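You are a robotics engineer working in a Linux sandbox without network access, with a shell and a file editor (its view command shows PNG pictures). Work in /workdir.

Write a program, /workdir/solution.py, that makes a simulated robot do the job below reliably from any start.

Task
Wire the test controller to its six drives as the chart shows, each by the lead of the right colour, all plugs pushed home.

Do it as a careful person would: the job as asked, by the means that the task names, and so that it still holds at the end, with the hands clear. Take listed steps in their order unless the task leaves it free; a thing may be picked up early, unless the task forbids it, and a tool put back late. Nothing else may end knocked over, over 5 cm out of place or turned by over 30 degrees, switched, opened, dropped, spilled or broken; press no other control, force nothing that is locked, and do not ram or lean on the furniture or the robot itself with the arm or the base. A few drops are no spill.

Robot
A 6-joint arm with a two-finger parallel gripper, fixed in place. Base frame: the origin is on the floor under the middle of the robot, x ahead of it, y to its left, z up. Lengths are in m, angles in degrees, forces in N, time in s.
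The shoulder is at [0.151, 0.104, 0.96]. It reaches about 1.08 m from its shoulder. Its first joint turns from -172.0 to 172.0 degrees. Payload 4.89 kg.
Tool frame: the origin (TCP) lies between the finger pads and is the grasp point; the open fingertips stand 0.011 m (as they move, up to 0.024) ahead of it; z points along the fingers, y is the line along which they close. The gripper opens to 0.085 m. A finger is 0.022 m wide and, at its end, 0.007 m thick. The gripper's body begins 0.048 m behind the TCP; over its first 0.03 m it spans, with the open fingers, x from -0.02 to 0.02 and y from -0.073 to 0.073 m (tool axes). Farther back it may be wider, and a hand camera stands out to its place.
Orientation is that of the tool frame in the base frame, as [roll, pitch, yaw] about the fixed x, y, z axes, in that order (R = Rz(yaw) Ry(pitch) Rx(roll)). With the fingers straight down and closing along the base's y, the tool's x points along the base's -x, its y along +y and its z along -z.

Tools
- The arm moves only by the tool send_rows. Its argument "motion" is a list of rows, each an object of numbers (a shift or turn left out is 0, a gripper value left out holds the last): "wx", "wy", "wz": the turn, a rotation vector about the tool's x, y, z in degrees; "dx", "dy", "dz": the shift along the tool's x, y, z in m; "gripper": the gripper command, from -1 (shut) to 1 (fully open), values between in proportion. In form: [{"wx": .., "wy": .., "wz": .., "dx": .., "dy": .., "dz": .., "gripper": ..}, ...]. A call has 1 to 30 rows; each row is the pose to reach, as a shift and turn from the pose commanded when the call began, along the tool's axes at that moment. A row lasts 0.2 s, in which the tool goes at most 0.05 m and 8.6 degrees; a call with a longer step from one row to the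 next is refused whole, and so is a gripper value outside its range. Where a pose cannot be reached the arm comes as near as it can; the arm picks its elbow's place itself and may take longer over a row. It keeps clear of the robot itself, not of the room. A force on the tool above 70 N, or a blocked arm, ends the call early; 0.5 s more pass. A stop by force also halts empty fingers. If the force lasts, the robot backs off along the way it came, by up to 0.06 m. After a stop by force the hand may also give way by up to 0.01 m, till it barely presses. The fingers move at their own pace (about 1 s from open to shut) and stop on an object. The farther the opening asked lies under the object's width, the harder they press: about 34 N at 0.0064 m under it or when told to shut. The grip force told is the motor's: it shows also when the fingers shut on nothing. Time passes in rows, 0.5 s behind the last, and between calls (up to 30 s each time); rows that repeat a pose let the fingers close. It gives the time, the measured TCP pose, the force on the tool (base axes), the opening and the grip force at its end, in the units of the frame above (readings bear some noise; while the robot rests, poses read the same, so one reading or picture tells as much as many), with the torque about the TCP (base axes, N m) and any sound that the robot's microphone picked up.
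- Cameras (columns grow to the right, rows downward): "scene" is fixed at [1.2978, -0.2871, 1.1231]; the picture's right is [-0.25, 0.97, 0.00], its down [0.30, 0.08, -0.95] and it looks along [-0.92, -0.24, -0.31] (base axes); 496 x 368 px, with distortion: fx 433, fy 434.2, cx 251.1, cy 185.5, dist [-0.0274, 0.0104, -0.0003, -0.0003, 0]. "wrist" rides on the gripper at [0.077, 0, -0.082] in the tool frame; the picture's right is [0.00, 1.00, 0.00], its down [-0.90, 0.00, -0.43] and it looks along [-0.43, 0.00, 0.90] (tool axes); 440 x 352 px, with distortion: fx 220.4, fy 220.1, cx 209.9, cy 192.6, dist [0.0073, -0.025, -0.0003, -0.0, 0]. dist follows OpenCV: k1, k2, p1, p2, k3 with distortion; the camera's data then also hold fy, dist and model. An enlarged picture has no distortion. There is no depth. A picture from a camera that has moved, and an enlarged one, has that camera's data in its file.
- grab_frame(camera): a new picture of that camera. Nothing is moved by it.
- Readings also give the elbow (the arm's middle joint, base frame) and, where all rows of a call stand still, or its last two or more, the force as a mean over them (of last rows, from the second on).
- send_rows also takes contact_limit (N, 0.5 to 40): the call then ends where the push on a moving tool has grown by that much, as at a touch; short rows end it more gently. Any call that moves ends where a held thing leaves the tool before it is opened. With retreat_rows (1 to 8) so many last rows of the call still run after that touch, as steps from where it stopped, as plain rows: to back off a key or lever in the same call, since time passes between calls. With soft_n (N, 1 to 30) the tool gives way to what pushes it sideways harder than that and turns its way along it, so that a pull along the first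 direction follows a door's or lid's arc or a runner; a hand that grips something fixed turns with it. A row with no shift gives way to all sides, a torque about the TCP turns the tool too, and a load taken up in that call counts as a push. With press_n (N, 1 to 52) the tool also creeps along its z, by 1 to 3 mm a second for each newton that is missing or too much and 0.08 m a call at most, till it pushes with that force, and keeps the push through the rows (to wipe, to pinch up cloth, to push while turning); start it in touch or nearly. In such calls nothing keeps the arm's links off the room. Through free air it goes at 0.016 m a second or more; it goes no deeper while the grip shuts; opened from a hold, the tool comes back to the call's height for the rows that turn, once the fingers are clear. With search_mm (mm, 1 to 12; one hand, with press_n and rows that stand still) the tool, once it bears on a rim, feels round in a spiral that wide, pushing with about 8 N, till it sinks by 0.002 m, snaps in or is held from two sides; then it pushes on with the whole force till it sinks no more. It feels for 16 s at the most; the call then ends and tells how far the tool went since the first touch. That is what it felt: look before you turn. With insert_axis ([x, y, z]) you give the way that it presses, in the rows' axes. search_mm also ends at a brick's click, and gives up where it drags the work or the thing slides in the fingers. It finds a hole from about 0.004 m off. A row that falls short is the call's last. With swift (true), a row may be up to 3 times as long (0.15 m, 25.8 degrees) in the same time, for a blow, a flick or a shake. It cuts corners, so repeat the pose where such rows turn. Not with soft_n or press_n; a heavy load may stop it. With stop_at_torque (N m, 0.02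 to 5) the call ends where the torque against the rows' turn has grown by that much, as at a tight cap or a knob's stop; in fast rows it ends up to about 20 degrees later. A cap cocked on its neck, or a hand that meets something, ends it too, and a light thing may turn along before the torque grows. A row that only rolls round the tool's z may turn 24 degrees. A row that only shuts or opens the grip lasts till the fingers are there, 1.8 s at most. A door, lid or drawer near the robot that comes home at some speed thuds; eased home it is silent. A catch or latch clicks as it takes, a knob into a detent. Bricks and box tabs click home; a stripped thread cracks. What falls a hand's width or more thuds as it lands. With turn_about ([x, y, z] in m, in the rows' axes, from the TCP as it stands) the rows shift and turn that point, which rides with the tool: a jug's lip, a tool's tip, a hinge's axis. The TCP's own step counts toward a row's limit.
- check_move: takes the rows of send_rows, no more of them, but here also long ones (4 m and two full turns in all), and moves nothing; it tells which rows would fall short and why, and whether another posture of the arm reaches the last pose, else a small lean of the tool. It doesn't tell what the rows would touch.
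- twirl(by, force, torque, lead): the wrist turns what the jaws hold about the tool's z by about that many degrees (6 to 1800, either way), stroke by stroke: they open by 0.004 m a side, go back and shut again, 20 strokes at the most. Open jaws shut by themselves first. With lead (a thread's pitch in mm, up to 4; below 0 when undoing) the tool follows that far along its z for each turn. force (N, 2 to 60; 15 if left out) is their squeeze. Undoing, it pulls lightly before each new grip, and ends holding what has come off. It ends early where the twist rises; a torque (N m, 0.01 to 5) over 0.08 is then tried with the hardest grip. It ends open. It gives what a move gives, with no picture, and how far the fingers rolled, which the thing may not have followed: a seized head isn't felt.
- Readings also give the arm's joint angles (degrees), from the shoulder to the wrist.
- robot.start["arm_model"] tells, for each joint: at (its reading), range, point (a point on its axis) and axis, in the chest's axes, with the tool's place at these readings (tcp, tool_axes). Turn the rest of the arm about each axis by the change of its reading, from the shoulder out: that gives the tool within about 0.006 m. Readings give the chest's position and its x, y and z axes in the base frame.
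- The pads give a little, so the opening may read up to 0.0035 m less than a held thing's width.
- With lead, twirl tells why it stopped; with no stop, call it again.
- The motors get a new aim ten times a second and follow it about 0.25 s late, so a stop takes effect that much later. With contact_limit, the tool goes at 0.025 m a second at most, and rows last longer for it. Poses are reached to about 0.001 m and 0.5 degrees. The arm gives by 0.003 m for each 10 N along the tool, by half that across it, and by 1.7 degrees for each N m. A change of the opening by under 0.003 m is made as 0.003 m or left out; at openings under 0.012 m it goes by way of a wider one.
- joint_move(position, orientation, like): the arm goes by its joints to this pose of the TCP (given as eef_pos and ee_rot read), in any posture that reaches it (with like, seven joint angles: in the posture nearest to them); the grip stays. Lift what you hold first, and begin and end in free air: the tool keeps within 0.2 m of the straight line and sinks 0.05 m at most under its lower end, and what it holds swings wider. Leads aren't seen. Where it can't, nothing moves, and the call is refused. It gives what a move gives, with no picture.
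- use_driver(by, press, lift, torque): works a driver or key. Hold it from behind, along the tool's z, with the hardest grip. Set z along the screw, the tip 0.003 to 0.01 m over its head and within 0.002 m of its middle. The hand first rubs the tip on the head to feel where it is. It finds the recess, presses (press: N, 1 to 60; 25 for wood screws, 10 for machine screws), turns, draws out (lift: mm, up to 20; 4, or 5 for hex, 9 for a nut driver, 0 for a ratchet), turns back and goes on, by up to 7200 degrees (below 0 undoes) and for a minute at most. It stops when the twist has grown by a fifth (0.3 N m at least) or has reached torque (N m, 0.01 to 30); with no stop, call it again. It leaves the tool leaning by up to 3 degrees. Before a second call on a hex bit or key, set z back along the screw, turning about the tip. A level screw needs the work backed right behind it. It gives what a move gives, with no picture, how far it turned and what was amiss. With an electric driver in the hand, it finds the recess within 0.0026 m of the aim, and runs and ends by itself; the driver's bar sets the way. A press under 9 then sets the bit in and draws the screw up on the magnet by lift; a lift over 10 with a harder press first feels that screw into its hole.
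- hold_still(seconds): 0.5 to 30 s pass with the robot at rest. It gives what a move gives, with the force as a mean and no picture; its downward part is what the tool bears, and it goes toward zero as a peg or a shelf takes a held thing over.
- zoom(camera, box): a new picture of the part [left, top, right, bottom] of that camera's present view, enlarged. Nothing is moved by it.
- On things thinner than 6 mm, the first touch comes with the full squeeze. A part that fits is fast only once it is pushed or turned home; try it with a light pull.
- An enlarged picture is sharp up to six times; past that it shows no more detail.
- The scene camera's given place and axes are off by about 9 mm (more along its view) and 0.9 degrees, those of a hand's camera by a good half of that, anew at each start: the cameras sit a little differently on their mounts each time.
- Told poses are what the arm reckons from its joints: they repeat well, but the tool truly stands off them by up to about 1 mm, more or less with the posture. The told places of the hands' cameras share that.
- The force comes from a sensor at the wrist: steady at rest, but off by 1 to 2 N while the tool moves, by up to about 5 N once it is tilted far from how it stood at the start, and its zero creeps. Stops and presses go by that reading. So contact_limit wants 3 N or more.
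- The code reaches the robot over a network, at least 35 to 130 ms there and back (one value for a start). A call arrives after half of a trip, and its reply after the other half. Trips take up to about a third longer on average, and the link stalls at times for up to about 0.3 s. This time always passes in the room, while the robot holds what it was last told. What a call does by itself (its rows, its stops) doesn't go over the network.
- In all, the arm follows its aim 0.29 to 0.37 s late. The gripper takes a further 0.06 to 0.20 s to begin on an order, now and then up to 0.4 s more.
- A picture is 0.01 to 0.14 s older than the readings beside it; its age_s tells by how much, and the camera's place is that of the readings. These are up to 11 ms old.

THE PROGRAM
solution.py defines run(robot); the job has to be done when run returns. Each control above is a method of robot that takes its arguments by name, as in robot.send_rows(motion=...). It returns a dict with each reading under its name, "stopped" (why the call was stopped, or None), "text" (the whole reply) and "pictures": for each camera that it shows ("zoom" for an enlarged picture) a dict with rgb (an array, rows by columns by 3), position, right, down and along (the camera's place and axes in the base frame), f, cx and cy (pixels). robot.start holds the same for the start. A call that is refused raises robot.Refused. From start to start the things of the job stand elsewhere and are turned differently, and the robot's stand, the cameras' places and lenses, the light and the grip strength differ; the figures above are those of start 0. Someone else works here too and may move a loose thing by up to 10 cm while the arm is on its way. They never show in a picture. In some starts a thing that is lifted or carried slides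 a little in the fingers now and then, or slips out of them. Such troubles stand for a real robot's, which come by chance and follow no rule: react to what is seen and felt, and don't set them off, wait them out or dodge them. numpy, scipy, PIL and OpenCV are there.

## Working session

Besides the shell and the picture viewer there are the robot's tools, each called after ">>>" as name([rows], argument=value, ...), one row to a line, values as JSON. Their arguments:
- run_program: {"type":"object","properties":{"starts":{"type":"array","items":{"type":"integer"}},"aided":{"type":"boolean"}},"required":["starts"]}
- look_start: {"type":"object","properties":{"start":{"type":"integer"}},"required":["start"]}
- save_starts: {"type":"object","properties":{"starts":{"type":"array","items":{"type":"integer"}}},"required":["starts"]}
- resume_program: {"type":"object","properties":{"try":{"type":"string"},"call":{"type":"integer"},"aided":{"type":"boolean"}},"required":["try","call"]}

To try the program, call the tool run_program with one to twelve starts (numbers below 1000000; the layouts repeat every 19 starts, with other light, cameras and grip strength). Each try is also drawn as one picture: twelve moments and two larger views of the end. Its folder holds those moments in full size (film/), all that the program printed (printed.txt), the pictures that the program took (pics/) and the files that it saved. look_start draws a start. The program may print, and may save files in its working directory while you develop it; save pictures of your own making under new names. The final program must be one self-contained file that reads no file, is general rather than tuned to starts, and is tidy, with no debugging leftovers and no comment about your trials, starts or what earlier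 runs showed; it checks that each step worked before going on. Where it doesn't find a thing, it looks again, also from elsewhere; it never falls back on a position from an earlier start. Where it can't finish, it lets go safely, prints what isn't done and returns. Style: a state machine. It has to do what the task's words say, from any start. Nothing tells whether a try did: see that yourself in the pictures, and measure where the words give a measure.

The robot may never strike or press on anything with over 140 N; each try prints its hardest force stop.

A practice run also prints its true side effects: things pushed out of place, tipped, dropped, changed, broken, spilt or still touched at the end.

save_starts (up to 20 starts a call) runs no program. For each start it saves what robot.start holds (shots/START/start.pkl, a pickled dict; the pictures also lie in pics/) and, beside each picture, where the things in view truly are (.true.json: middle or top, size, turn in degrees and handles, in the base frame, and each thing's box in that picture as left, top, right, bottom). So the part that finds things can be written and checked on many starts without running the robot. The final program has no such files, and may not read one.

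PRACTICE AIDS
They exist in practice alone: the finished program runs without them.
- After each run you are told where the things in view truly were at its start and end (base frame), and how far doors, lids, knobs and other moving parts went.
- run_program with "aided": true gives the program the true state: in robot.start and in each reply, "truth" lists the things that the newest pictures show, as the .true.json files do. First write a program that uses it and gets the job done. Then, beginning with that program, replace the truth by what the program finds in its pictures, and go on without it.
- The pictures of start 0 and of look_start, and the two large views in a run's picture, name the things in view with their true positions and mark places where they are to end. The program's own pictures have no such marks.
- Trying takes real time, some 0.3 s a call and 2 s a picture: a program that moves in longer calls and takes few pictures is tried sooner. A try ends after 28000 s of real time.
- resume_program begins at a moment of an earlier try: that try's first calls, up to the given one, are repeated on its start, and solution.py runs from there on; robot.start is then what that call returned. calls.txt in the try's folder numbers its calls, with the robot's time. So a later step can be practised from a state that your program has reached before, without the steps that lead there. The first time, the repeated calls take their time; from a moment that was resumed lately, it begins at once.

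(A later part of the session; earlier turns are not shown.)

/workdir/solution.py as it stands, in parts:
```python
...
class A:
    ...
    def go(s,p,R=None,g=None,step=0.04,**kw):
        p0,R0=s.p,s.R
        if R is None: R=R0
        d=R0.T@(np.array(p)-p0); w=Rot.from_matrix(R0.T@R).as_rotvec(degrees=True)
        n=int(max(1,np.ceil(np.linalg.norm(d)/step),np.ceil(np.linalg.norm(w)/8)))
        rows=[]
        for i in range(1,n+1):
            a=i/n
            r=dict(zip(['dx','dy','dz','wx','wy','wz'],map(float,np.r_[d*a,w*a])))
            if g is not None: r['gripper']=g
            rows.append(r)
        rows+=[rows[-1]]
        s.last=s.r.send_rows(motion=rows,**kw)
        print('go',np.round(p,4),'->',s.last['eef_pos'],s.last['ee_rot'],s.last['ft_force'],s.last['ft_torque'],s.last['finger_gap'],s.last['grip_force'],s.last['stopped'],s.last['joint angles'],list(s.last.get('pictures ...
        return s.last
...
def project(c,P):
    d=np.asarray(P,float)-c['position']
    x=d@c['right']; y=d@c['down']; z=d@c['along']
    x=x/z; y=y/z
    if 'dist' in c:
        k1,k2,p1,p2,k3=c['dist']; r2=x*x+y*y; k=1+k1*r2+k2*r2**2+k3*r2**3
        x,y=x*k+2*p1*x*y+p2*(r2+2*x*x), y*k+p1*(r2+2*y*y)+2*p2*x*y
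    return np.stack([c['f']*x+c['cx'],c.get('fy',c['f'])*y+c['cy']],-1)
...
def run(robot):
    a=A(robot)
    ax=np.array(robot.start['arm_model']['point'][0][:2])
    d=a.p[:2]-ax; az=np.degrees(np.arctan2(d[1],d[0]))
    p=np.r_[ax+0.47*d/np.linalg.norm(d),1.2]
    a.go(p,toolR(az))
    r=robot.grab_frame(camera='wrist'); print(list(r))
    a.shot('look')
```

View /workdir/tmp/v.png

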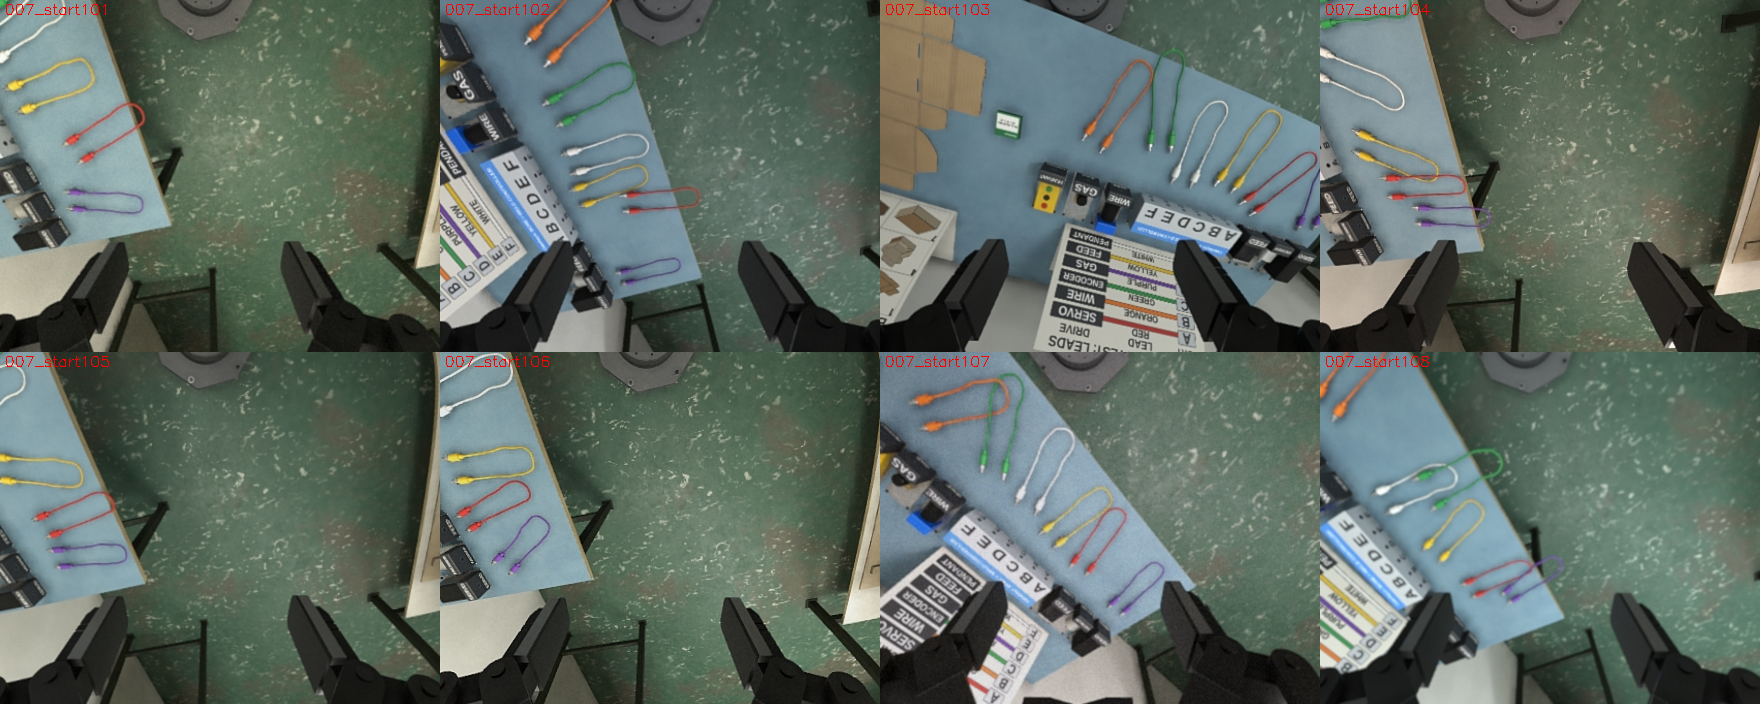

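```bash
mkdir -p /workdir/src; cd /workdir; cat > src/a_base.py <<'E'
"""Wire the test controller to its six drives as the chart shows.

The hand camera finds the controller, is calibrated on its ports, and reads the chart and the
drives' names. Then, plug by plug, a state machine surveys the bench, picks a free plug, measures
it in the fingers, lines it up with its socket, pushes it home and tries it with a light pull.
"""
from dataclasses import dataclass

import cv2
import numpy as np
from scipy import ndimage
from scipy.optimize import least_squares, linear_sum_assignment
from scipy.spatial.transform import Rotation

UP = np.array([0.0, 0.0, 1.0])

# The equipment, in metres.
USUAL_BENCH_HEIGHT = 0.74   # only aims the first looks; the height is then measured
BOX_HEIGHT = 0.07
PORT_HEIGHT = 0.04
PORT_PITCH = 0.045
PORT_OFFSETS = PORT_PITCH * (2.5 - np.arange(6))
HOLE_RADIUS = 0.0049
RIM_RADIUS = 0.0058

# The hand.
FULL_OPENING = 0.085
FINGER_TIP = 0.0235         # how far the nearly shut fingertips stand ahead of the TCP
FINGER_HALF_WIDTH = 0.011
FINGER_THICKNESS = 0.007


# ---------------------------------------------------------------------------------- geometry

def unit(v):
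    v = np.asarray(v, float)
    return v / np.linalg.norm(v, axis=-1, keepdims=True)


def wrap(degrees):
    return (degrees + 180.0) % 360.0 - 180.0


def turn(rotvec):
    return Rotation.from_rotvec(rotvec).as_matrix()


def level(heading):
    """The horizontal unit vector of a heading in degrees."""
    return np.array([np.cos(np.radians(heading)), np.sin(np.radians(heading)), 0.0])


def heading_of(v):
    return float(np.degrees(np.arctan2(v[1], v[0])))


def hand_axes(heading, pitch=0.0, roll=0.0):
    """Tool axes with the camera facing `heading`; pitch swings the fingers ahead, roll to the left."""
    ahead = level(heading)
    upright = np.column_stack([-ahead, np.cross(UP, ahead), -UP])
    return upright @ turn([-np.radians(roll), 0, 0]) @ turn([0, -np.radians(pitch), 0])


def split_axes(axes):
    """Tool axes as a heading and the rotation vector that leans the upright hand."""
    hinge = np.cross(-UP, axes[:, 2])
    size = np.linalg.norm(hinge)
    lean = hinge / size * np.arctan2(size, -axes[2, 2]) if size > 1e-9 else np.zeros(3)
    return heading_of(-(turn(-lean) @ axes)[:, 0]), lean


@dataclass
class Row:
    """The plane of the sockets. Its origin is on the bench, under the middle of the ports."""
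    origin: np.ndarray
    heading: float

    @property
    def inward(self):
        return level(self.heading)

    @property
    def left(self):
        return level(self.heading + 90.0)

    @property
    def axes(self):
        return np.array([self.left, -self.inward, UP])

    def point(self, left, out, up):
        return self.origin + np.array([left, out, up]) @ self.axes

    def local(self, points):
        """Points as (to the left, out from the sockets, above the bench)."""
        return (np.asarray(points) - self.origin) @ self.axes.T


class View:
    """A picture with its camera; `fix` is a shift and a turn of the camera in its own axes."""

    def __init__(self, picture, fix=np.zeros(6)):
        self.rgb = np.asarray(picture["rgb"])
        self.told_place = np.array(picture["position"], float)
        told = np.column_stack([picture["right"], picture["down"], picture["along"]])
        self.told_axes = Rotation.from_matrix(told).as_matrix()
        self.focal = np.array([picture["f"], picture.get("fy", picture["f"])])
        self.centre = np.array([picture["cx"], picture["cy"]])
        self.dist = np.array(picture.get("dist", np.zeros(5)), float)
        self.correct(fix)

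    def correct(self, fix):
        self.place = self.told_place + self.told_axes @ fix[:3]
        self.axes = self.told_axes @ turn(fix[3:])

    def project(self, points):
        local = (np.asarray(points) - self.place) @ self.axes
        depth = np.maximum(local[..., 2], 1e-3)
        x, y = local[..., 0] / depth, local[..., 1] / depth
        if self.dist.any():
            k1, k2, p1, p2, k3 = self.dist
            r2 = np.minimum(x * x + y * y, 2.0)
            gain = 1 + r2 * (k1 + r2 * (k2 + r2 * k3))
            x, y = (x * gain + 2 * p1 * x * y + p2 * (r2 + 2 * x * x),
                    y * gain + 2 * p2 * x * y + p1 * (r2 + 2 * y * y))
        return np.stack([x, y], -1) * self.focal + self.centre

    def inside(self, pixels, margin=0.0):
        height, width = self.rgb.shape[:2]
        return np.all((pixels >= margin) & (pixels <= np.array([width, height]) - 1 - margin), axis=-1)

    def rays(self, pixels):
        pixels = np.asarray(pixels, float)
        flat = ((pixels - self.centre) / self.focal).reshape(-1, 1, 2)
        flat = cv2.undistortPoints(flat, np.eye(3), self.dist).reshape(pixels.shape)
        return unit(np.concatenate([flat, np.ones(pixels.shape[:-1] + (1,))], -1) @ self.axes.T)

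    def on_plane(self, pixels, point, normal):
        rays = self.rays(pixels)
        return self.place + rays * ((point - self.place) @ normal / (rays @ normal))[..., None]

    def sample(self, points, image=None):
        """The picture (or an image of its size) at a grid of points, and where it has them in view."""
        pixels = self.project(points).astype(np.float32)
        values = cv2.remap(self.rgb if image is None else image, pixels[..., 0], pixels[..., 1],
                           cv2.INTER_LINEAR, borderMode=cv2.BORDER_REPLICATE)
        return values, self.inside(pixels)


def patch(centre, across, down, half_width, half_height, step):
    """A grid of points on a plane, with `centre` in its middle."""
    columns = np.arange(-round(half_width / step), round(half_width / step) + 1) * step
    rows = np.arange(-round(half_height / step), round(half_height / step) + 1) * step
    return centre + columns[None, :, None] * across + rows[:, None, None] * down


def grey(rgb):
    return cv2.cvtColor(rgb, cv2.COLOR_RGB2GRAY).astype(np.float32)


def disc(radius):
    return cv2.getStructuringElement(cv2.MORPH_ELLIPSE, (2 * radius + 1, 2 * radius + 1))


# --------------------------------------------------------------------------------------- arm

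class Trouble(Exception):
    """A step didn't work as it should."""


class Arm:
    """Motion in the base frame, reach, and the hand camera."""

    JOINTS = [0, 1, 3, 4, 5, 6]

    def __init__(self, robot):
        self.robot = robot
        self.sounds = []
        self.fix = np.zeros(6)
        self.note(robot.start)
        model = robot.start["arm_model"]
        chest, chest_axes = np.array(robot.start["chest position"]), np.array(robot.start["chest axes"])
        self.home = np.radians(model["at"])[self.JOINTS]
        self.limits = np.radians(model["range"])[self.JOINTS]
        self.pivots = chest + np.array(model["point"])[self.JOINTS] @ chest_axes
        self.hinges = unit(np.array(model["axis"])[self.JOINTS] @ chest_axes)
        self.home_place, self.home_axes = self.place, self.axes
        self.wrist = robot.start["pictures"]["wrist"]
        first = View(self.wrist)
        self.mount_place = (first.told_place - self.place) @ self.axes
        self.mount_axes = self.axes.T @ first.told_axes

    def note(self, reply):
        self.reply = reply
        self.place = np.array(reply["eef_pos"], float)
        self.axes = Rotation.from_euler("xyz", reply["ee_rot"], degrees=True).as_matrix()
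        self.joints = np.radians(reply["joint angles"])[self.JOINTS]
        self.force = np.array(reply.get("mean force", reply["ft_force"]), float)
        self.gap = float(reply["finger_gap"])
        self.sounds += [line for line in reply["text"].splitlines() if line.startswith("heard")]

    def heard(self, word):
        return any(word in line for line in self.sounds)

    def solve(self, place, axes):
        """Joint angles for a pose in the arm's present posture, or None if it has none."""
        joints = self.joints.copy()
        swing = np.radians(wrap(self.azimuth(place) - self.azimuth(self.place)))
        joints[0] += swing
        joints[2] = np.clip(joints[2], 0.9, 2.0)
        joints[5] += swing - np.radians(wrap(split_axes(axes)[0] - split_axes(self.axes)[0]))
        for _ in range(30):
            rotation, shift, pivots, hinges = np.eye(3), np.zeros(3), [], []
            steps = turn(self.hinges * (joints - self.home)[:, None])
            for pivot, hinge, step in zip(self.pivots, self.hinges, steps):
                pivots.append(rotation @ pivot + shift)
                hinges.append(rotation @ hinge)
                rotation = rotation @ step
                shift = pivots[-1] - rotation @ pivot
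            tcp = rotation @ self.home_place + shift
            twist = Rotation.from_matrix(axes @ (rotation @ self.home_axes).T).as_rotvec()
            error = np.r_[place - tcp, 0.3 * twist]
            if np.linalg.norm(error) < 5e-4:
                joints[5] = np.radians(wrap(np.degrees(joints[5])))
                return joints
            jacobian = np.vstack([np.cross(hinges, tcp - np.array(pivots)).T, 0.3 * np.array(hinges).T])
            change = np.linalg.solve(jacobian.T @ jacobian + 1e-4 * np.eye(6), jacobian.T @ error)
            joints += change * min(1.0, 0.5 / np.abs(change).max())
            joints[2] = max(joints[2], 0.1)
        return None

    def reaches(self, place, axes):
        joints = self.solve(place, axes)
        if joints is None:
            return False
        spare = np.radians([2, 2, 14, 2, 2, 1.5])
        return bool(np.all((joints > self.limits[:, 0] + spare) & (joints < self.limits[:, 1] - 0.03)))

    def azimuth(self, place):
        return heading_of(place - self.pivots[0])

    def lean_to_reach(self, place, axes):
        """`axes`, leaned outward no more than it takes to reach `place`."""
        hinge = level(self.azimuth(place) - 97.0)
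        for angle in range(0, 50, 4):
            leaned = turn(np.radians(angle) * hinge) @ axes
            if self.reaches(place, leaned):
                return leaned
        return axes

    def rows(self, motion, **options):
        self.note(self.robot.send_rows(motion=motion, **options))
        return self.reply["stopped"]

    def follow(self, poses, opening=None, **options):
        """Go through poses that are one row apart; tells why it stopped early, or None."""
        poses = list(poses)
        while poses:
            motion = []
            while poses and len(motion) < 30:
                twist = Rotation.from_matrix(self.axes.T @ poses[0][1]).as_rotvec(degrees=True)
                if motion and np.linalg.norm(twist) > 150:
                    break
                shift = (poses.pop(0)[0] - self.place) @ self.axes
                row = dict(zip(("dx", "dy", "dz", "wx", "wy", "wz"), map(float, np.r_[shift, twist])))
                if opening is not None:
                    row["gripper"] = grip_command(opening)
                motion.append(row)
            stopped = self.rows(motion, **options)
            if stopped:
                return stopped
        return None

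    def path(self, goals, step):
        """Rows through the goals, turning the hand the way that its last joint allows."""
        place, (heading, lean) = self.place, split_axes(self.axes)
        roll = np.degrees(self.joints[5])
        poses = []
        for goal, axes in goals:
            goal_heading, goal_lean = split_axes(axes)
            joints = self.solve(goal, axes)
            swing = wrap(self.azimuth(goal) - self.azimuth(place))
            spin = wrap(goal_heading - heading)
            goal_roll = wrap(roll + swing - spin) if joints is None else np.degrees(joints[5])
            spin -= 360.0 * round((goal_roll - (roll + swing - spin)) / 360.0)
            angle = np.hypot(spin, np.degrees(np.linalg.norm(goal_lean - lean)))
            count = int(np.ceil(max(np.linalg.norm(goal - place) / step, angle / 7.0, 1.0)))
            for share in np.arange(1, count + 1) / count:
                poses.append((place + share * (goal - place),
                              turn(lean + share * (goal_lean - lean)) @ hand_axes(heading + share * spin)))
            place, heading, lean, roll = goal, goal_heading, goal_lean, goal_roll
        return poses

    def move(self, *goals, step=0.04, opening=None):
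        """Move through (place, axes) goals in free air and check the arrival."""
        poses = self.path(goals, step)
        stopped = self.follow(poses + poses[-1:], opening)
        if stopped or np.linalg.norm(self.place - goals[-1][0]) > 0.006:
            raise Trouble(f"a move fell short ({stopped})")

    def feel(self, goal, limit, step=0.004, axes=None):
        """Move slowly toward `goal`; tells whether something pushed back by `limit` newtons."""
        poses = self.path([(goal, self.axes if axes is None else axes)], step)
        return self.follow(poses, contact_limit=limit) is not None

    def grip(self, opening):
        self.rows([{"gripper": grip_command(opening)}])

    def rest(self, seconds=0.5):
        self.note(self.robot.hold_still(seconds=seconds))

    def camera_pose(self, camera_place, axes):
        """The hand's pose that puts its camera at a place."""
        return camera_place - axes @ self.mount_place, axes

    def look(self, at=None, zoom=1.0):
        """A picture of the hand camera, enlarged round the point `at` if one is given."""
        if at is None:
            return self.take(self.robot.grab_frame(camera="wrist")["pictures"]["wrist"])
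        axes = self.axes @ self.mount_axes
        now = dict(self.wrist, position=self.place + self.axes @ self.mount_place,
                   right=axes[:, 0], down=axes[:, 1], along=axes[:, 2])
        full = np.array(self.wrist["rgb"].shape[1::-1], float)
        corner = np.clip(View(now, self.fix).project(at) - full / zoom / 2, 0, full - full / zoom)
        box = [int(v) for v in np.r_[corner, corner + full / zoom]]
        return self.take(self.robot.zoom(camera="wrist", box=box)["pictures"]["zoom"])

    def take(self, picture):
        view = View(picture, self.fix)
        self.axes = view.told_axes @ self.mount_axes.T
        self.place = view.told_place - self.axes @ self.mount_place
        return view


def grip_command(opening):
    return float(np.clip(2 * opening / FULL_OPENING - 1, -1, 1))
E
cat > src/b_row.py <<'E'


# ------------------------------------------------------------------- controller and sockets

def busy_point(scene):
    """Roughly where the scene camera sees the coloured things of the job."""
    hsv = cv2.cvtColor(cv2.GaussianBlur(scene.rgb, (0, 0), 0.8), cv2.COLOR_RGB2HSV)
    vivid = (hsv[..., 1] > 140) & (hsv[..., 2] > 90) & ((hsv[..., 0] < 32) | (hsv[..., 0] > 125))
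    pixels = np.argwhere(vivid)[:, ::-1]
    pixels = np.vstack([pixels, scene.centre])
    pixels = pixels[scene.rays(pixels)[:, 2] < -0.05]
    if not len(pixels):
        return None
    points = scene.on_plane(pixels, UP * (USUAL_BENCH_HEIGHT + 0.02), UP)
    points = points[np.linalg.norm(points[:, :2], axis=1) < 1.15]
    return np.median(points, axis=0) if len(points) else None


def controller_guesses(view, robot_place):
    """Rows that the blue stripes in a look from above suggest, the likeliest first."""
    step, top = 0.003, USUAL_BENCH_HEIGHT + BOX_HEIGHT
    middle = view.on_plane(view.centre, UP * top, UP)
    grid = patch(middle, level(0), level(90), 0.6, 0.6, step)
    rgb, seen = view.sample(grid)
    rgb = rgb.astype(np.float32) + 10
    blueness = np.log(rgb[..., 2] / rgb[..., 0]) * (rgb[..., 2] > 90) * seen
    ridge = cv2.morphologyEx(cv2.morphologyEx(blueness, cv2.MORPH_CLOSE, disc(2)), cv2.MORPH_TOPHAT, disc(12))
    light = grey(rgb)
    guesses = []
    for threshold in (0.15, 0.25, 0.4, 0.55):
        labels, count = ndimage.label(cv2.morphologyEx(np.uint8(ridge > threshold), cv2.MORPH_OPEN, disc(2)))
        for index in range(1, count + 1):
            cells = np.argwhere(labels == index)
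            if len(cells) < 200:
                continue
            centre = cells.mean(axis=0)
            spread, directions = np.linalg.eigh(np.cov(cells.T))
            width, length = np.sqrt(12 * spread) * step
            if not (0.18 < length < 0.38 and 0.015 < width < 0.06):
                continue
            stripe = grid[tuple(cells.T)].mean(axis=0)
            inward = directions[:, 0] * np.sign(directions[::-1, 0] @ (stripe - robot_place)[:2])
            lettering = np.clip(np.round(cells - inward * 0.04 / step).astype(int), 0, len(light) - 1)
            if np.median(light[tuple(lettering.T)]) < np.median(light[tuple(cells.T)]):
                continue
            heading = heading_of(inward[::-1])
            origin = stripe - 0.07 * level(heading) - BOX_HEIGHT * UP
            guesses.append((abs(length - 0.275) + abs(width - 0.035), Row(origin, heading)))
    return [row for _, row in sorted(guesses, key=lambda guess: guess[0])]


def socket_scores(view, centre, row, half_width, half_height, step):
    """How well a dark hole in a light rim fits at each point of a piece of the sockets' plane."""
    reach = round(RIM_RADIUS / step) + 1
    radius = np.hypot(*np.mgrid[-reach:reach + 1, -reach:reach + 1]) * step
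    rim = np.clip((radius - HOLE_RADIUS) / step + 0.5, 0, 1).astype(np.float32)
    used = np.float32(radius <= RIM_RADIUS)
    grid = patch(centre, row.left, -UP, half_width + reach * step, half_height + reach * step, step)
    rgb, seen = view.sample(grid)
    light = np.sqrt(grey(rgb) + 4)
    template = (rim - np.average(rim, weights=used)) * used
    mean = cv2.filter2D(light, -1, used / used.sum())
    variance = np.maximum(cv2.filter2D(light * light, -1, used / used.sum()) - mean * mean, 0.02)
    scores = cv2.filter2D(light, -1, template) / np.sqrt(variance * used.sum() * (template ** 2).sum())
    scores *= cv2.erode(np.uint8(seen), disc(reach))
    return scores[reach:-reach, reach:-reach], grid[reach:-reach, reach:-reach]


def find_socket(view, guess, row, window=0.007):
    """The socket near `guess`, on the plane through it that is parallel to the row, or None."""
    step = 0.0002
    scores, grid = socket_scores(view, guess, row, window, window, step)
    i, j = np.unravel_index(scores.argmax(), scores.shape)
    if scores[i, j] < 0.4 or min(i, j) == 0 or max(i, j) == len(scores) - 1:
        return None

    def vertex(before, peak, after):
        return 0.5 * (before - after) / min(before - 2 * peak + after, -1e-9)

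    return grid[i, j] + step * (vertex(*scores[i, j - 1:j + 2]) * row.left - vertex(*scores[i - 1:i + 2, j]) * UP)


def socket_peaks(view, centre, row, half_width, half_height):
    scores, grid = socket_scores(view, centre, row, half_width, half_height, 0.0005)
    peaks = (scores == ndimage.maximum_filter(scores, 31)) & (scores > 0.4)
    return grid[peaks], scores[peaks]


def find_ports(view, row):
    """Pixels of the six evenly spaced ports, from left to right, or None."""
    points, scores = socket_peaks(view, row.point(0, 0, PORT_HEIGHT), row, 0.17, 0.04)
    best, best_score = None, 6 * 0.5
    for first in points:
        for last in points:
            if 4 * PORT_PITCH < (first - last) @ row.left < 6 * PORT_PITCH:
                misses = np.linalg.norm(np.linspace(first, last, 6)[:, None] - points, axis=2)
                nearest = misses.argmin(axis=1)
                if misses.min(axis=1).max() < 0.006 and scores[nearest].sum() > best_score:
                    best, best_score = points[nearest], scores[nearest].sum()
    return None if best is None else view.project(best)


def fit_row(sightings, row):
    """The row and the camera's correction that best explain (view, port, pixel) sightings."""
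    def unpack(values):
        return Row(row.origin + values[:3], row.heading + np.degrees(values[3])), values[4:]

    def misses(values):
        trial, fix = unpack(values)
        errors = [fix[:3] / 0.005 * 0.25, fix[3:] / 0.009 * 0.25]
        for view, ports, pixels in sightings:
            view.correct(fix)
            points = trial.point(0, 0, PORT_HEIGHT) + PORT_OFFSETS[ports, None] * trial.left
            errors.append(((view.project(points) - pixels) * 220.0 / view.focal).ravel())
        return np.concatenate(errors)

    result = least_squares(misses, np.zeros(10), loss="soft_l1", f_scale=0.5, x_scale=0.01)
    error = float(np.sqrt(np.mean(misses(result.x)[6:] ** 2)))
    return (*unpack(result.x), error)
E
cat > src/z_dev.py <<'E'


# dev harness
import pickle, time, traceback, builtins
_log = open('log.txt', 'w') if __name__ != 'offline' else None
def print(*a):
    if _log: builtins.print(*a, file=_log, flush=True)
    else: builtins.print(*a)
np.set_printoptions(precision=4, suppress=True, linewidth=200)
class _Rec:
    def __init__(s, robot):
        s._r = robot; s.start = robot.start; s.Refused = robot.Refused; s._n = 0
        s._f = open('rec.pkl', 'wb'); pickle.dump(dict(robot.start), s._f)
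    def __getattr__(s, name):
        fn = getattr(s._r, name)
        def call(**kw):
            s._n += 1
            try:
                r = fn(**kw)
            except s.Refused as e:
                print('   #%d %s REFUSED %s' % (s._n, name, e)); pickle.dump((name, kw, str(e)), s._f); raise
            pickle.dump((name, kw, dict(r)), s._f); s._f.flush()
            if 'eef_pos' in r:
                extra = [l for l in r['text'].split('\n') if l.startswith(('heard', 'the tool went'))]
                print('   #%d t=%.1f %s n=%d %s p=%s r=%s F=%s gap=%s %s %s' % (s._n, r['t'], name[:4], len(kw.get('motion', [])), {k: v for k, v in kw.items() if k not in ('motion', 'insert_axis')} or '', r['eef_pos'], r['ee_rot'], r.get('mean force', r['ft_force']), r['finger_gap'], (r['stopped'] or '')[:70], extra or ''))
            else:
                print('   #%d %s' % (s._n, name))
            return r
        return call
_run = run
def run(robot):
    t0 = time.time()
    try:
        _run(_Rec(robot))
    except Exception:
        print(traceback.format_exc()); builtins.print(traceback.format_exc()[-600:])
    _log.close()
    builtins.print('real', int(time.time() - t0), 's;', open('log.txt').read().strip().split('\n')[-1][:300])
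E
cat > src/t_collect.py <<'E'

def aim(arm, row, left, spin, pitch, distance, height):
    heading = row.heading + spin
    cam = row.point(left, 0, height) - distance * level(heading)
    return arm.camera_pose(cam, hand_axes(heading, pitch))

def run(robot):
    arm = Arm(robot)
    b = busy_point(View(robot.start['pictures']['scene']))
    az = arm.azimuth(b)
    print('busy', b, az)
    for d in (0, 30, -30):
        p = arm.pivots[0] + 0.5 * level(az + d); p[2] = 1.22
        arm.move((p, hand_axes(az + d)), opening=0.085)
        g = controller_guesses(arm.look(), arm.pivots[0])
        print(d, g)
        if g: break
    row = g[0]
    arm.move(aim(arm, row, 0, 0, 10, 0.17, 0.22))
    v = arm.look()
    px = find_ports(v, row)
    S = [(v, np.arange(6), px)]
    row, fix, e = fit_row(S, row); print(row, fix, e)
    for a in [(0, 35, 35, 0.2, 0.15), (0, -35, 35, 0.2, 0.15), (0, 0, -5, 0.12, 0.21)]:
        arm.move(aim(arm, row, *a))
        v = arm.look()
        f = [find_socket(v, row.point(u, 0, PORT_HEIGHT), row, 0.012) for u in PORT_OFFSETS]
        k = [i for i in range(6) if f[i] is not None]
        S.append((v, np.array(k), v.project([f[i] for i in k])))
        row, fix, e = fit_row(S, row); arm.fix = fix; print(k, row, fix, e)
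    for side in (1, -1):
        for u, out in ((0.23, 0.22), (0.285, 0.17)):
            p, R = aim(arm, row, side * u, 0, 15, out, 0.2)
            arm.move((p, arm.lean_to_reach(p, R)))
            v = arm.look(row.point(side * 0.285, 0, 0.04), 1.6)
            pts, sc = socket_peaks(v, row.point(side * 0.285, 0, 0.04), row, 0.13, 0.012)
            print(side, np.round(row.local(pts)[:, [0, 2]], 4).tolist(), sc)
    arm.move(aim(arm, row, 0, 0, 25, 0.15, 0.42))
    arm.look(row.point(0, -0.22, 0.12), 1.7)
    arm.move(aim(arm, row, 0, 0, -12, 0.19, 0.52))
    arm.look(row.point(0.21, 0.16, 0), 1.8)
    arm.look(row.point(-0.21, 0.16, 0), 1.8)
    print('ROW', row.origin, round(row.heading, 2), fix, round(e, 2))
E
cat src/a_base.py src/b_row.py src/t_collect.py src/z_dev.py > solution.py
cat > t1.py <<'E'
import pickle,glob,json
exec(open('src/a_base.py').read()+open('src/b_row.py').read())
np.set_printoptions(precision=3,suppress=True)
for s in range(19):
    d=pickle.load(open(f'shots/{s}/start.pkl','rb'))
    th=json.load(open(f'shots/{s}/pics/000_scene.true.json'))['things']
    c=np.mean([t['centre'] for t in th if 'lead' in t['name']],0)
    b=busy_point(View(d['pictures']['scene']))
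    print(s,round(heading_of(b-[.06,0,0])),round(heading_of(c-[.06,0,0])),end='; ')
print()
for f in sorted(glob.glob('runs/007*/look.pkl'))+['runs/003_start0/a0.pkl']:
    print(f,controller_guesses(View(pickle.load(open(f,'rb'))),np.array([0.06,0,0]))[:2])
v=View(pickle.load(open('runs/003_start0/b0.pkl','rb')))
row=Row(np.array([0.47,-0.63,0.74]),-88)
px=find_ports(v,row); print(px); print(fit_row([(v,np.arange(6),px)],row))
class R: start=pickle.load(open('shots/0/start.pkl','rb'))
a=Arm(R); import time; t=time.time()
print(np.degrees(a.solve(np.array([0.8,-0.56,0.85]),hand_axes(-90,30))), np.degrees(a.solve(np.array([0.8,-0.474,0.86]),hand_axes(-170,0))), a.solve(np.array([0.9,-0.574,0.86]),hand_axes(-170,0)),time.time()-t, a.mount_place)
E
python3 t1.py
```

```text
0 -45 -43; 1 -92 -56; 2 -74 -45; 3 -89 -50; 4 -81 -53; 5 35 60; 6 -98 -55; 7 20 65; 8 -65 -37; 9 -57 -43; 10 -54 -58; 11 -89 -57; 12 -48 -46; 13 -86 -44; 14 -83 -43; 15 -46 -44; 16 -90 -55; 17 -54 -52; 18 -90 -53; 
runs/007_start101/look.pkl []
runs/007_start102/look.pkl [Row(origin=array([0.518, 0.522, 0.74 ]), heading=-0.12279220441736335), Row(origin=array([0.518, 0.517, 0.74 ]), heading=-0.34670429405797976)]
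runs/007_start103/look.pkl [Row(origin=array([ 0.406, -0.585,  0.74 ]), heading=-85.0431901789577)]
runs/007_start104/look.pkl []
runs/007_start105/look.pkl []
runs/007_start106/look.pkl []
runs/007_start107/look.pkl [Row(origin=array([ 0.381, -0.574,  0.74 ]), heading=-87.5417995776231)]
runs/007_start108/look.pkl [Row(origin=array([ 0.478, -0.617,  0.74 ]), heading=-90.06462963370322), Row(origin=array([ 0.476, -0.617,  0.74 ]), heading=-90.31681842782693)]
runs/003_start0/a0.pkl [Row(origin=array([ 0.469, -0.625,  0.74 ]), heading=-90.21280162748862), Row(origin=array([ 0.468, -0.626,  0.74 ]), heading=-89.87036038163677)]
[[321.677 221.999]
 [275.535 221.741]
 [229.307 221.881]
 [182.456 221.659]
 [135.565 221.464]
 [ 88.773 221.256]]
(Row(origin=array([ 0.476, -0.621,  0.741]), heading=np.float64(-90.6284990553533)), array([-0.   , -0.   ,  0.   , -0.   ,  0.004,  0.004]), 0.09034072447742564)
[-39.631  64.203  43.669 128.135 112.62   46.278] [-41.397  63.235  34.045  97.308  90.037 128.623] None 0.004350423812866211 [ 0.077 -0.    -0.082]
```

```bash
cd /workdir; python3 - <<'E'
s=open('src/b_row.py').read()
s=s.replace("vivid = (hsv[..., 1] > 140) & (hsv[..., 2] > 90) & ((hsv[..., 0] < 32) | (hsv[..., 0] > 125))","vivid = (hsv[..., 1] > 110) & (hsv[..., 2] > 90) & ((hsv[..., 0] < 7) | (hsv[..., 0] > 125))")
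s=s.replace('"""Roughly where the scene camera sees the coloured things of the job."""','"""Roughly where the scene camera sees the reds and purples of the leads and the chart."""')
open('src/b_row.py','w').write(s)
E
python3 t1.py | head -1;  cat src/a_base.py src/b_row.py src/t_collect.py src/z_dev.py > solution.py
```

```text
0 -37 -43; 1 -51 -56; 2 -44 -45; 3 -42 -50; 4 -46 -53; 5 32 60; 6 -49 -55; 7 67 65; 8 -66 -37; 9 -39 -43; 10 -43 -58; 11 -70 -57; 12 -34 -46; 13 -61 -44; 14 -39 -43; 15 -39 -44; 16 -50 -55; 17 -42 -52; 18 -49 -53; 
```

>>> run_program(starts=[27,26,35,32,33,22])

```text
start 27: the program ran to its end; ended at 28 s after 23 calls; force stops 0; side effects: none; picture: runs/008_start27/film.png
truly, at the start (base frame, m): red lead middle [0.738, -0.402, 0.743]; red plug middle [0.717, -0.514, 0.748], turned 156.0 degrees; red plug middle [0.669, -0.493, 0.748], turned 156.0 degrees; green lead middle [0.343, -0.326, 0.743]; green plug middle [0.405, -0.423, 0.748], turned -158.0 degrees; green plug middle [0.357, -0.436, 0.748], turned -160.0 degrees; yellow lead middle [0.601, -0.355, 0.743]; yellow plug middle [0.619, -0.467, 0.748], turned 176.0 degrees; yellow plug middle [0.567, -0.463, 0.748], turned 176.0 degrees; orange lead middle [0.263, -0.364, 0.743]; orange plug middle [0.259, -0.478, 0.748], turned 167.0 degrees; orange plug middle [0.21, -0.463, 0.748], turned 163.0 degrees; purple lead middle [0.854, -0.396, 0.743]; purple plug middle [0.915, -0.491, 0.748], turned -161.0 degrees; purple plug middle [0.866, -0.509, 0.748], turned -161.0 degrees; white lead middle [0.471, -0.382, 0.743]
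truly, at the end (base frame, m): red lead middle [0.738, -0.402, 0.743]; red plug middle [0.717, -0.514, 0.748], turned 156.0 degrees; red plug middle [0.669, -0.493, 0.748], turned 156.0 degrees; green lead middle [0.343, -0.326, 0.743]; green plug middle [0.405, -0.423, 0.748], turned -158.0 degrees; green plug middle [0.357, -0.436, 0.748], turned -160.0 degrees; yellow lead middle [0.601, -0.355, 0.743]; yellow plug middle [0.619, -0.467, 0.748], turned 176.0 degrees; yellow plug middle [0.567, -0.463, 0.748], turned 176.0 degrees; orange lead middle [0.263, -0.364, 0.743]; orange plug middle [0.259, -0.478, 0.748], turned 167.0 degrees; orange plug middle [0.21, -0.463, 0.748], turned 163.0 degrees; purple lead middle [0.854, -0.396, 0.743]; purple plug middle [0.915, -0.491, 0.748], turned -161.0 degrees; purple plug middle [0.866, -0.509, 0.748], turned -161.0 degrees; white lead middle [0.471, -0.382, 0.743]
real 33 s; ROW [ 0.5307 -0.5692  0.7364] -90.02 [ 0.0041 -0.0008  0.0047 -0.0089 -0.004   0.0068] 0.08

start 26: the program ran to its end; ended at 29 s after 23 calls; force stops 0; side effects: none; picture: runs/008_start26/film.png
truly, at the start (base frame, m): red lead middle [0.229, 0.652, 0.742]; red plug middle [0.343, 0.647, 0.748], turned -105.0 degrees; red plug middle [0.33, 0.599, 0.748], turned -103.0 degrees; green lead middle [0.292, 0.336, 0.743]; green plug middle [0.399, 0.374, 0.748], turned -83.0 degrees; green plug middle [0.405, 0.323, 0.748], turned -83.0 degrees; yellow lead middle [0.34, 0.557, 0.743]; yellow plug middle [0.45, 0.586, 0.748], turned -89.0 degrees; yellow plug middle [0.451, 0.534, 0.748], turned -89.0 degrees; orange lead middle [0.267, 0.193, 0.743]; orange plug middle [0.364, 0.253, 0.748], turned -71.0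 degrees; orange plug middle [0.38, 0.204, 0.748], turned -71.0 degrees; purple lead middle [0.343, 0.879, 0.743]; purple plug middle [0.455, 0.899, 0.748], turned -93.0 degrees; purple plug middle [0.452, 0.847, 0.748], turned -93.0 degrees; white lead middle [0.314, 0.476, 0.743]
truly, at the end (base frame, m): red lead middle [0.229, 0.652, 0.742]; red plug middle [0.343, 0.647, 0.748], turned -105.0 degrees; red plug middle [0.33, 0.599, 0.748], turned -103.0 degrees; green lead middle [0.292, 0.336, 0.743]; green plug middle [0.399, 0.374, 0.748], turned -83.0 degrees; green plug middle [0.405, 0.323, 0.748], turned -83.0 degrees; yellow lead middle [0.34, 0.557, 0.743]; yellow plug middle [0.45, 0.586, 0.748], turned -89.0 degrees; yellow plug middle [0.451, 0.534, 0.748], turned -89.0 degrees; orange lead middle [0.267, 0.193, 0.743]; orange plug middle [0.364, 0.253, 0.748], turned -71.0 degrees; orange plug middle [0.38, 0.204, 0.748], turned -71.0 degrees; purple lead middle [0.343, 0.879, 0.743]; purple plug middle [0.455, 0.899, 0.748], turned -93.0 degrees; purple plug middle [0.452, 0.847, 0.748], turned -93.0 degrees; white lead middle [0.314, 0.476, 0.743]
real 42 s; ROW [0.5208 0.5312 0.7361] -0.11 [-0.0006 -0.0022 -0.0041  0.0034  0.0013  0.0027] 0.1

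start 35: the program ran to its end; ended at 28 s after 23 calls; force stops 0; side effects: none; picture: runs/008_start35/film.png
truly, at the start (base frame, m): red lead middle [0.567, -0.493, 0.743]; red plug middle [0.601, -0.601, 0.748], turned -175.0 degrees; red plug middle [0.549, -0.605, 0.748], turned -175.0 degrees; green lead middle [0.233, -0.502, 0.743]; green plug middle [0.227, -0.615, 0.748], turned 164.0 degrees; green plug middle [0.177, -0.601, 0.748], turned 164.0 degrees; yellow lead middle [0.429, -0.495, 0.745]; yellow plug middle [0.474, -0.597, 0.748], turned -169.0 degrees; yellow plug middle [0.424, -0.61, 0.748], turned -170.0 degrees; orange lead middle [0.021, -0.498, 0.743]; orange plug middle [0.07, -0.601, 0.748], turned -168.0 degrees; orange plug middle [0.019, -0.611, 0.748], turned -168.0 degrees; purple lead middle [0.792, -0.509, 0.743]; purple plug middle [0.769, -0.62, 0.748], turned 154.0 degrees; purple plug middle [0.722, -0.598, 0.748], turned 155.0 degrees; white lead middle [0.385, -0.482, 0.745]
truly, at the end (base frame, m): red lead middle [0.567, -0.493, 0.743]; red plug middle [0.601, -0.601, 0.748], turned -175.0 degrees; red plug middle [0.549, -0.605, 0.748], turned -175.0 degrees; green lead middle [0.233, -0.502, 0.743]; green plug middle [0.227, -0.615, 0.748], turned 164.0 degrees; green plug middle [0.177, -0.601, 0.748], turned 164.0 degrees; yellow lead middle [0.429, -0.495, 0.745]; yellow plug middle [0.474, -0.597, 0.748], turned -169.0 degrees; yellow plug middle [0.424, -0.61, 0.748], turned -170.0 degrees; orange lead middle [0.021, -0.498, 0.743]; orange plug middle [0.07, -0.601, 0.748], turned -168.0 degrees; orange plug middle [0.019, -0.611, 0.748], turned -168.0 degrees; purple lead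 middle [0.792, -0.509, 0.743]; purple plug middle [0.769, -0.62, 0.748], turned 154.0 degrees; purple plug middle [0.722, -0.598, 0.748], turned 155.0 degrees; white lead middle [0.385, -0.482, 0.745]
real 41 s; ROW [ 0.3808 -0.6693  0.7353] -89.99 [-0.0027 -0.006   0.0028 -0.0045  0.0038 -0.0033] 0.13

start 32: the program ran to its end; ended at 28 s after 23 calls; force stops 0; side effects: none; picture: runs/008_start32/film.png
truly, at the start (base frame, m): red lead middle [0.683, -0.401, 0.746]; red plug middle [0.707, -0.51, 0.748], turned 179.0 degrees; red plug middle [0.655, -0.512, 0.748], turned -180.0 degrees; green lead middle [0.399, -0.333, 0.743]; green plug middle [0.431, -0.447, 0.748], turned -176.0 degrees; green plug middle [0.358, -0.439, 0.748], turned 173.0 degrees; yellow lead middle [0.498, -0.429, 0.743]; yellow plug middle [0.556, -0.527, 0.748], turned -163.0 degrees; yellow plug middle [0.506, -0.542, 0.748], turned -163.0 degrees; orange lead middle [0.115, -0.414, 0.743]; orange plug middle [0.166, -0.516, 0.748], turned -167.0 degrees; orange plug middle [0.115, -0.528, 0.748], turned -167.0 degrees; purple lead middle [0.731, -0.318, 0.742]; purple plug middle [0.773, -0.424, 0.748], turned -171.0 degrees; purple plug middle [0.733, -0.427, 0.749], turned -161.0 degrees; white lead middle [0.374, -0.443, 0.743]
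truly, at the end (base frame, m): red lead middle [0.683, -0.401, 0.746]; red plug middle [0.707, -0.51, 0.748], turned 179.0 degrees; red plug middle [0.655, -0.512, 0.748], turned -180.0 degrees; green lead middle [0.399, -0.333, 0.743]; green plug middle [0.431, -0.447, 0.748], turned -176.0 degrees; green plug middle [0.358, -0.439, 0.748], turned 173.0 degrees; yellow lead middle [0.498, -0.429, 0.743]; yellow plug middle [0.556, -0.527, 0.748], turned -163.0 degrees; yellow plug middle [0.506, -0.542, 0.748], turned -163.0 degrees; orange lead middle [0.115, -0.414, 0.743]; orange plug middle [0.166, -0.516, 0.748], turned -167.0 degrees; orange plug middle [0.115, -0.528, 0.748], turned -167.0 degrees; purple lead middle [0.731, -0.318, 0.742]; purple plug middle [0.773, -0.424, 0.748], turned -171.0 degrees; purple plug middle [0.733, -0.427, 0.749], turned -161.0 degrees; white lead middle [0.374, -0.443, 0.743]
real 33 s; ROW [ 0.4808 -0.6189  0.7363] -90.18 [ 0.0006 -0.0033  0.0103 -0.0012  0.0079  0.0043] 0.14

start 33: the program ran to its end; ended at 28 s after 23 calls; force stops 0; side effects: none; picture: runs/008_start33/film.png
truly, at the start (base frame, m): red lead middle [0.689, -0.392, 0.743]; red plug middle [0.715, -0.503, 0.748], turned 180.0 degrees; red plug middle [0.663, -0.502, 0.748], turned 180.0 degrees; green lead middle [0.215, -0.449, 0.746]; green plug middle [0.289, -0.533, 0.748], turned -150.0 degrees; green plug middle [0.244, -0.559, 0.748], turned -150.0 degrees; yellow lead middle [0.577, -0.409, 0.743]; yellow plug middle [0.547, -0.519, 0.748], turned 151.0 degrees; yellow plug middle [0.502, -0.494, 0.748], turned 151.0 degrees; orange lead middle [0.264, -0.342, 0.743]; orange plug middle [0.289, -0.452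, 0.748], turned 179.0 degrees; orange plug middle [0.237, -0.451, 0.748], turned 179.0 degrees; purple lead middle [0.791, -0.363, 0.743]; purple plug middle [0.808, -0.475, 0.748], turned 175.0 degrees; purple plug middle [0.756, -0.471, 0.748], turned 175.0 degrees; white lead middle [0.387, -0.445, 0.743]
truly, at the end (base frame, m): red lead middle [0.689, -0.392, 0.743]; red plug middle [0.715, -0.503, 0.748], turned 180.0 degrees; red plug middle [0.663, -0.502, 0.748], turned 180.0 degrees; green lead middle [0.215, -0.449, 0.746]; green plug middle [0.289, -0.533, 0.748], turned -150.0 degrees; green plug middle [0.244, -0.559, 0.748], turned -150.0 degrees; yellow lead middle [0.577, -0.409, 0.743]; yellow plug middle [0.547, -0.519, 0.748], turned 151.0 degrees; yellow plug middle [0.502, -0.494, 0.748], turned 151.0 degrees; orange lead middle [0.264, -0.342, 0.743]; orange plug middle [0.289, -0.452, 0.748], turned 179.0 degrees; orange plug middle [0.237, -0.451, 0.748], turned 179.0 degrees; purple lead middle [0.791, -0.363, 0.743]; purple plug middle [0.808, -0.475, 0.748], turned 175.0 degrees; purple plug middle [0.756, -0.471, 0.748], turned 175.0 degrees; white lead middle [0.387, -0.445, 0.743]
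real 41 s; ROW [ 0.4328 -0.6193  0.7334] -89.58 [-0.0055 -0.0059 -0.0077 -0.0043  0.0047 -0.008 ] 2.07

start 22: the program ran to its end; ended at 31 s after 23 calls; force stops 0; side effects: none; picture: runs/008_start22/film.png
truly, at the start (base frame, m): red lead middle [0.625, -0.354, 0.744]; red plug middle [0.615, -0.467, 0.748], turned 165.0 degrees; red plug middle [0.576, -0.455, 0.748], turned 168.0 degrees; green lead middle [0.193, -0.455, 0.743]; green plug middle [0.266, -0.538, 0.748], turned -153.0 degrees; green plug middle [0.223, -0.567, 0.748], turned -155.0 degrees; yellow lead middle [0.445, -0.43, 0.743]; yellow plug middle [0.51, -0.526, 0.748], turned -156.0 degrees; yellow plug middle [0.461, -0.54, 0.748], turned -159.0 degrees; orange lead middle [0.108, -0.462, 0.748]; orange plug middle [0.146, -0.567, 0.748], turned 25.0 degrees; orange plug middle [0.101, -0.565, 0.748], turned -11.0 degrees; purple lead middle [0.7, -0.352, 0.744]; purple plug middle [0.76, -0.448, 0.748], turned -160.0 degrees; purple plug middle [0.71, -0.466, 0.748], turned -163.0 degrees; white lead middle [0.358, -0.401, 0.743]
truly, at the end (base frame, m): red lead middle [0.625, -0.354, 0.744]; red plug middle [0.615, -0.467, 0.748], turned 165.0 degrees; red plug middle [0.576, -0.455, 0.748], turned 168.0 degrees; green lead middle [0.193, -0.455, 0.743]; green plug middle [0.266, -0.538, 0.748], turned -153.0 degrees; green plug middle [0.223, -0.567, 0.748], turned -155.0 degrees; yellow lead middle [0.445, -0.43, 0.743]; yellow plug middle [0.51, -0.526, 0.748], turned -156.0 degrees; yellow plug middle [0.461, -0.54, 0.748], turned -159.0 degrees; orange lead middle [0.108, -0.462, 0.748]; orange plug middle [0.146, -0.567, 0.748], turned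 25.0 degrees; orange plug middle [0.101, -0.565, 0.748], turned -11.0 degrees; purple lead middle [0.7, -0.352, 0.744]; purple plug middle [0.76, -0.448, 0.748], turned -160.0 degrees; purple plug middle [0.71, -0.466, 0.748], turned -163.0 degrees; white lead middle [0.358, -0.401, 0.743]
real 44 s; ROW [ 0.4307 -0.6192  0.7357] -90.01 [-0.0018 -0.0022  0.0016 -0.0048  0.0072  0.006 ] 0.06
```

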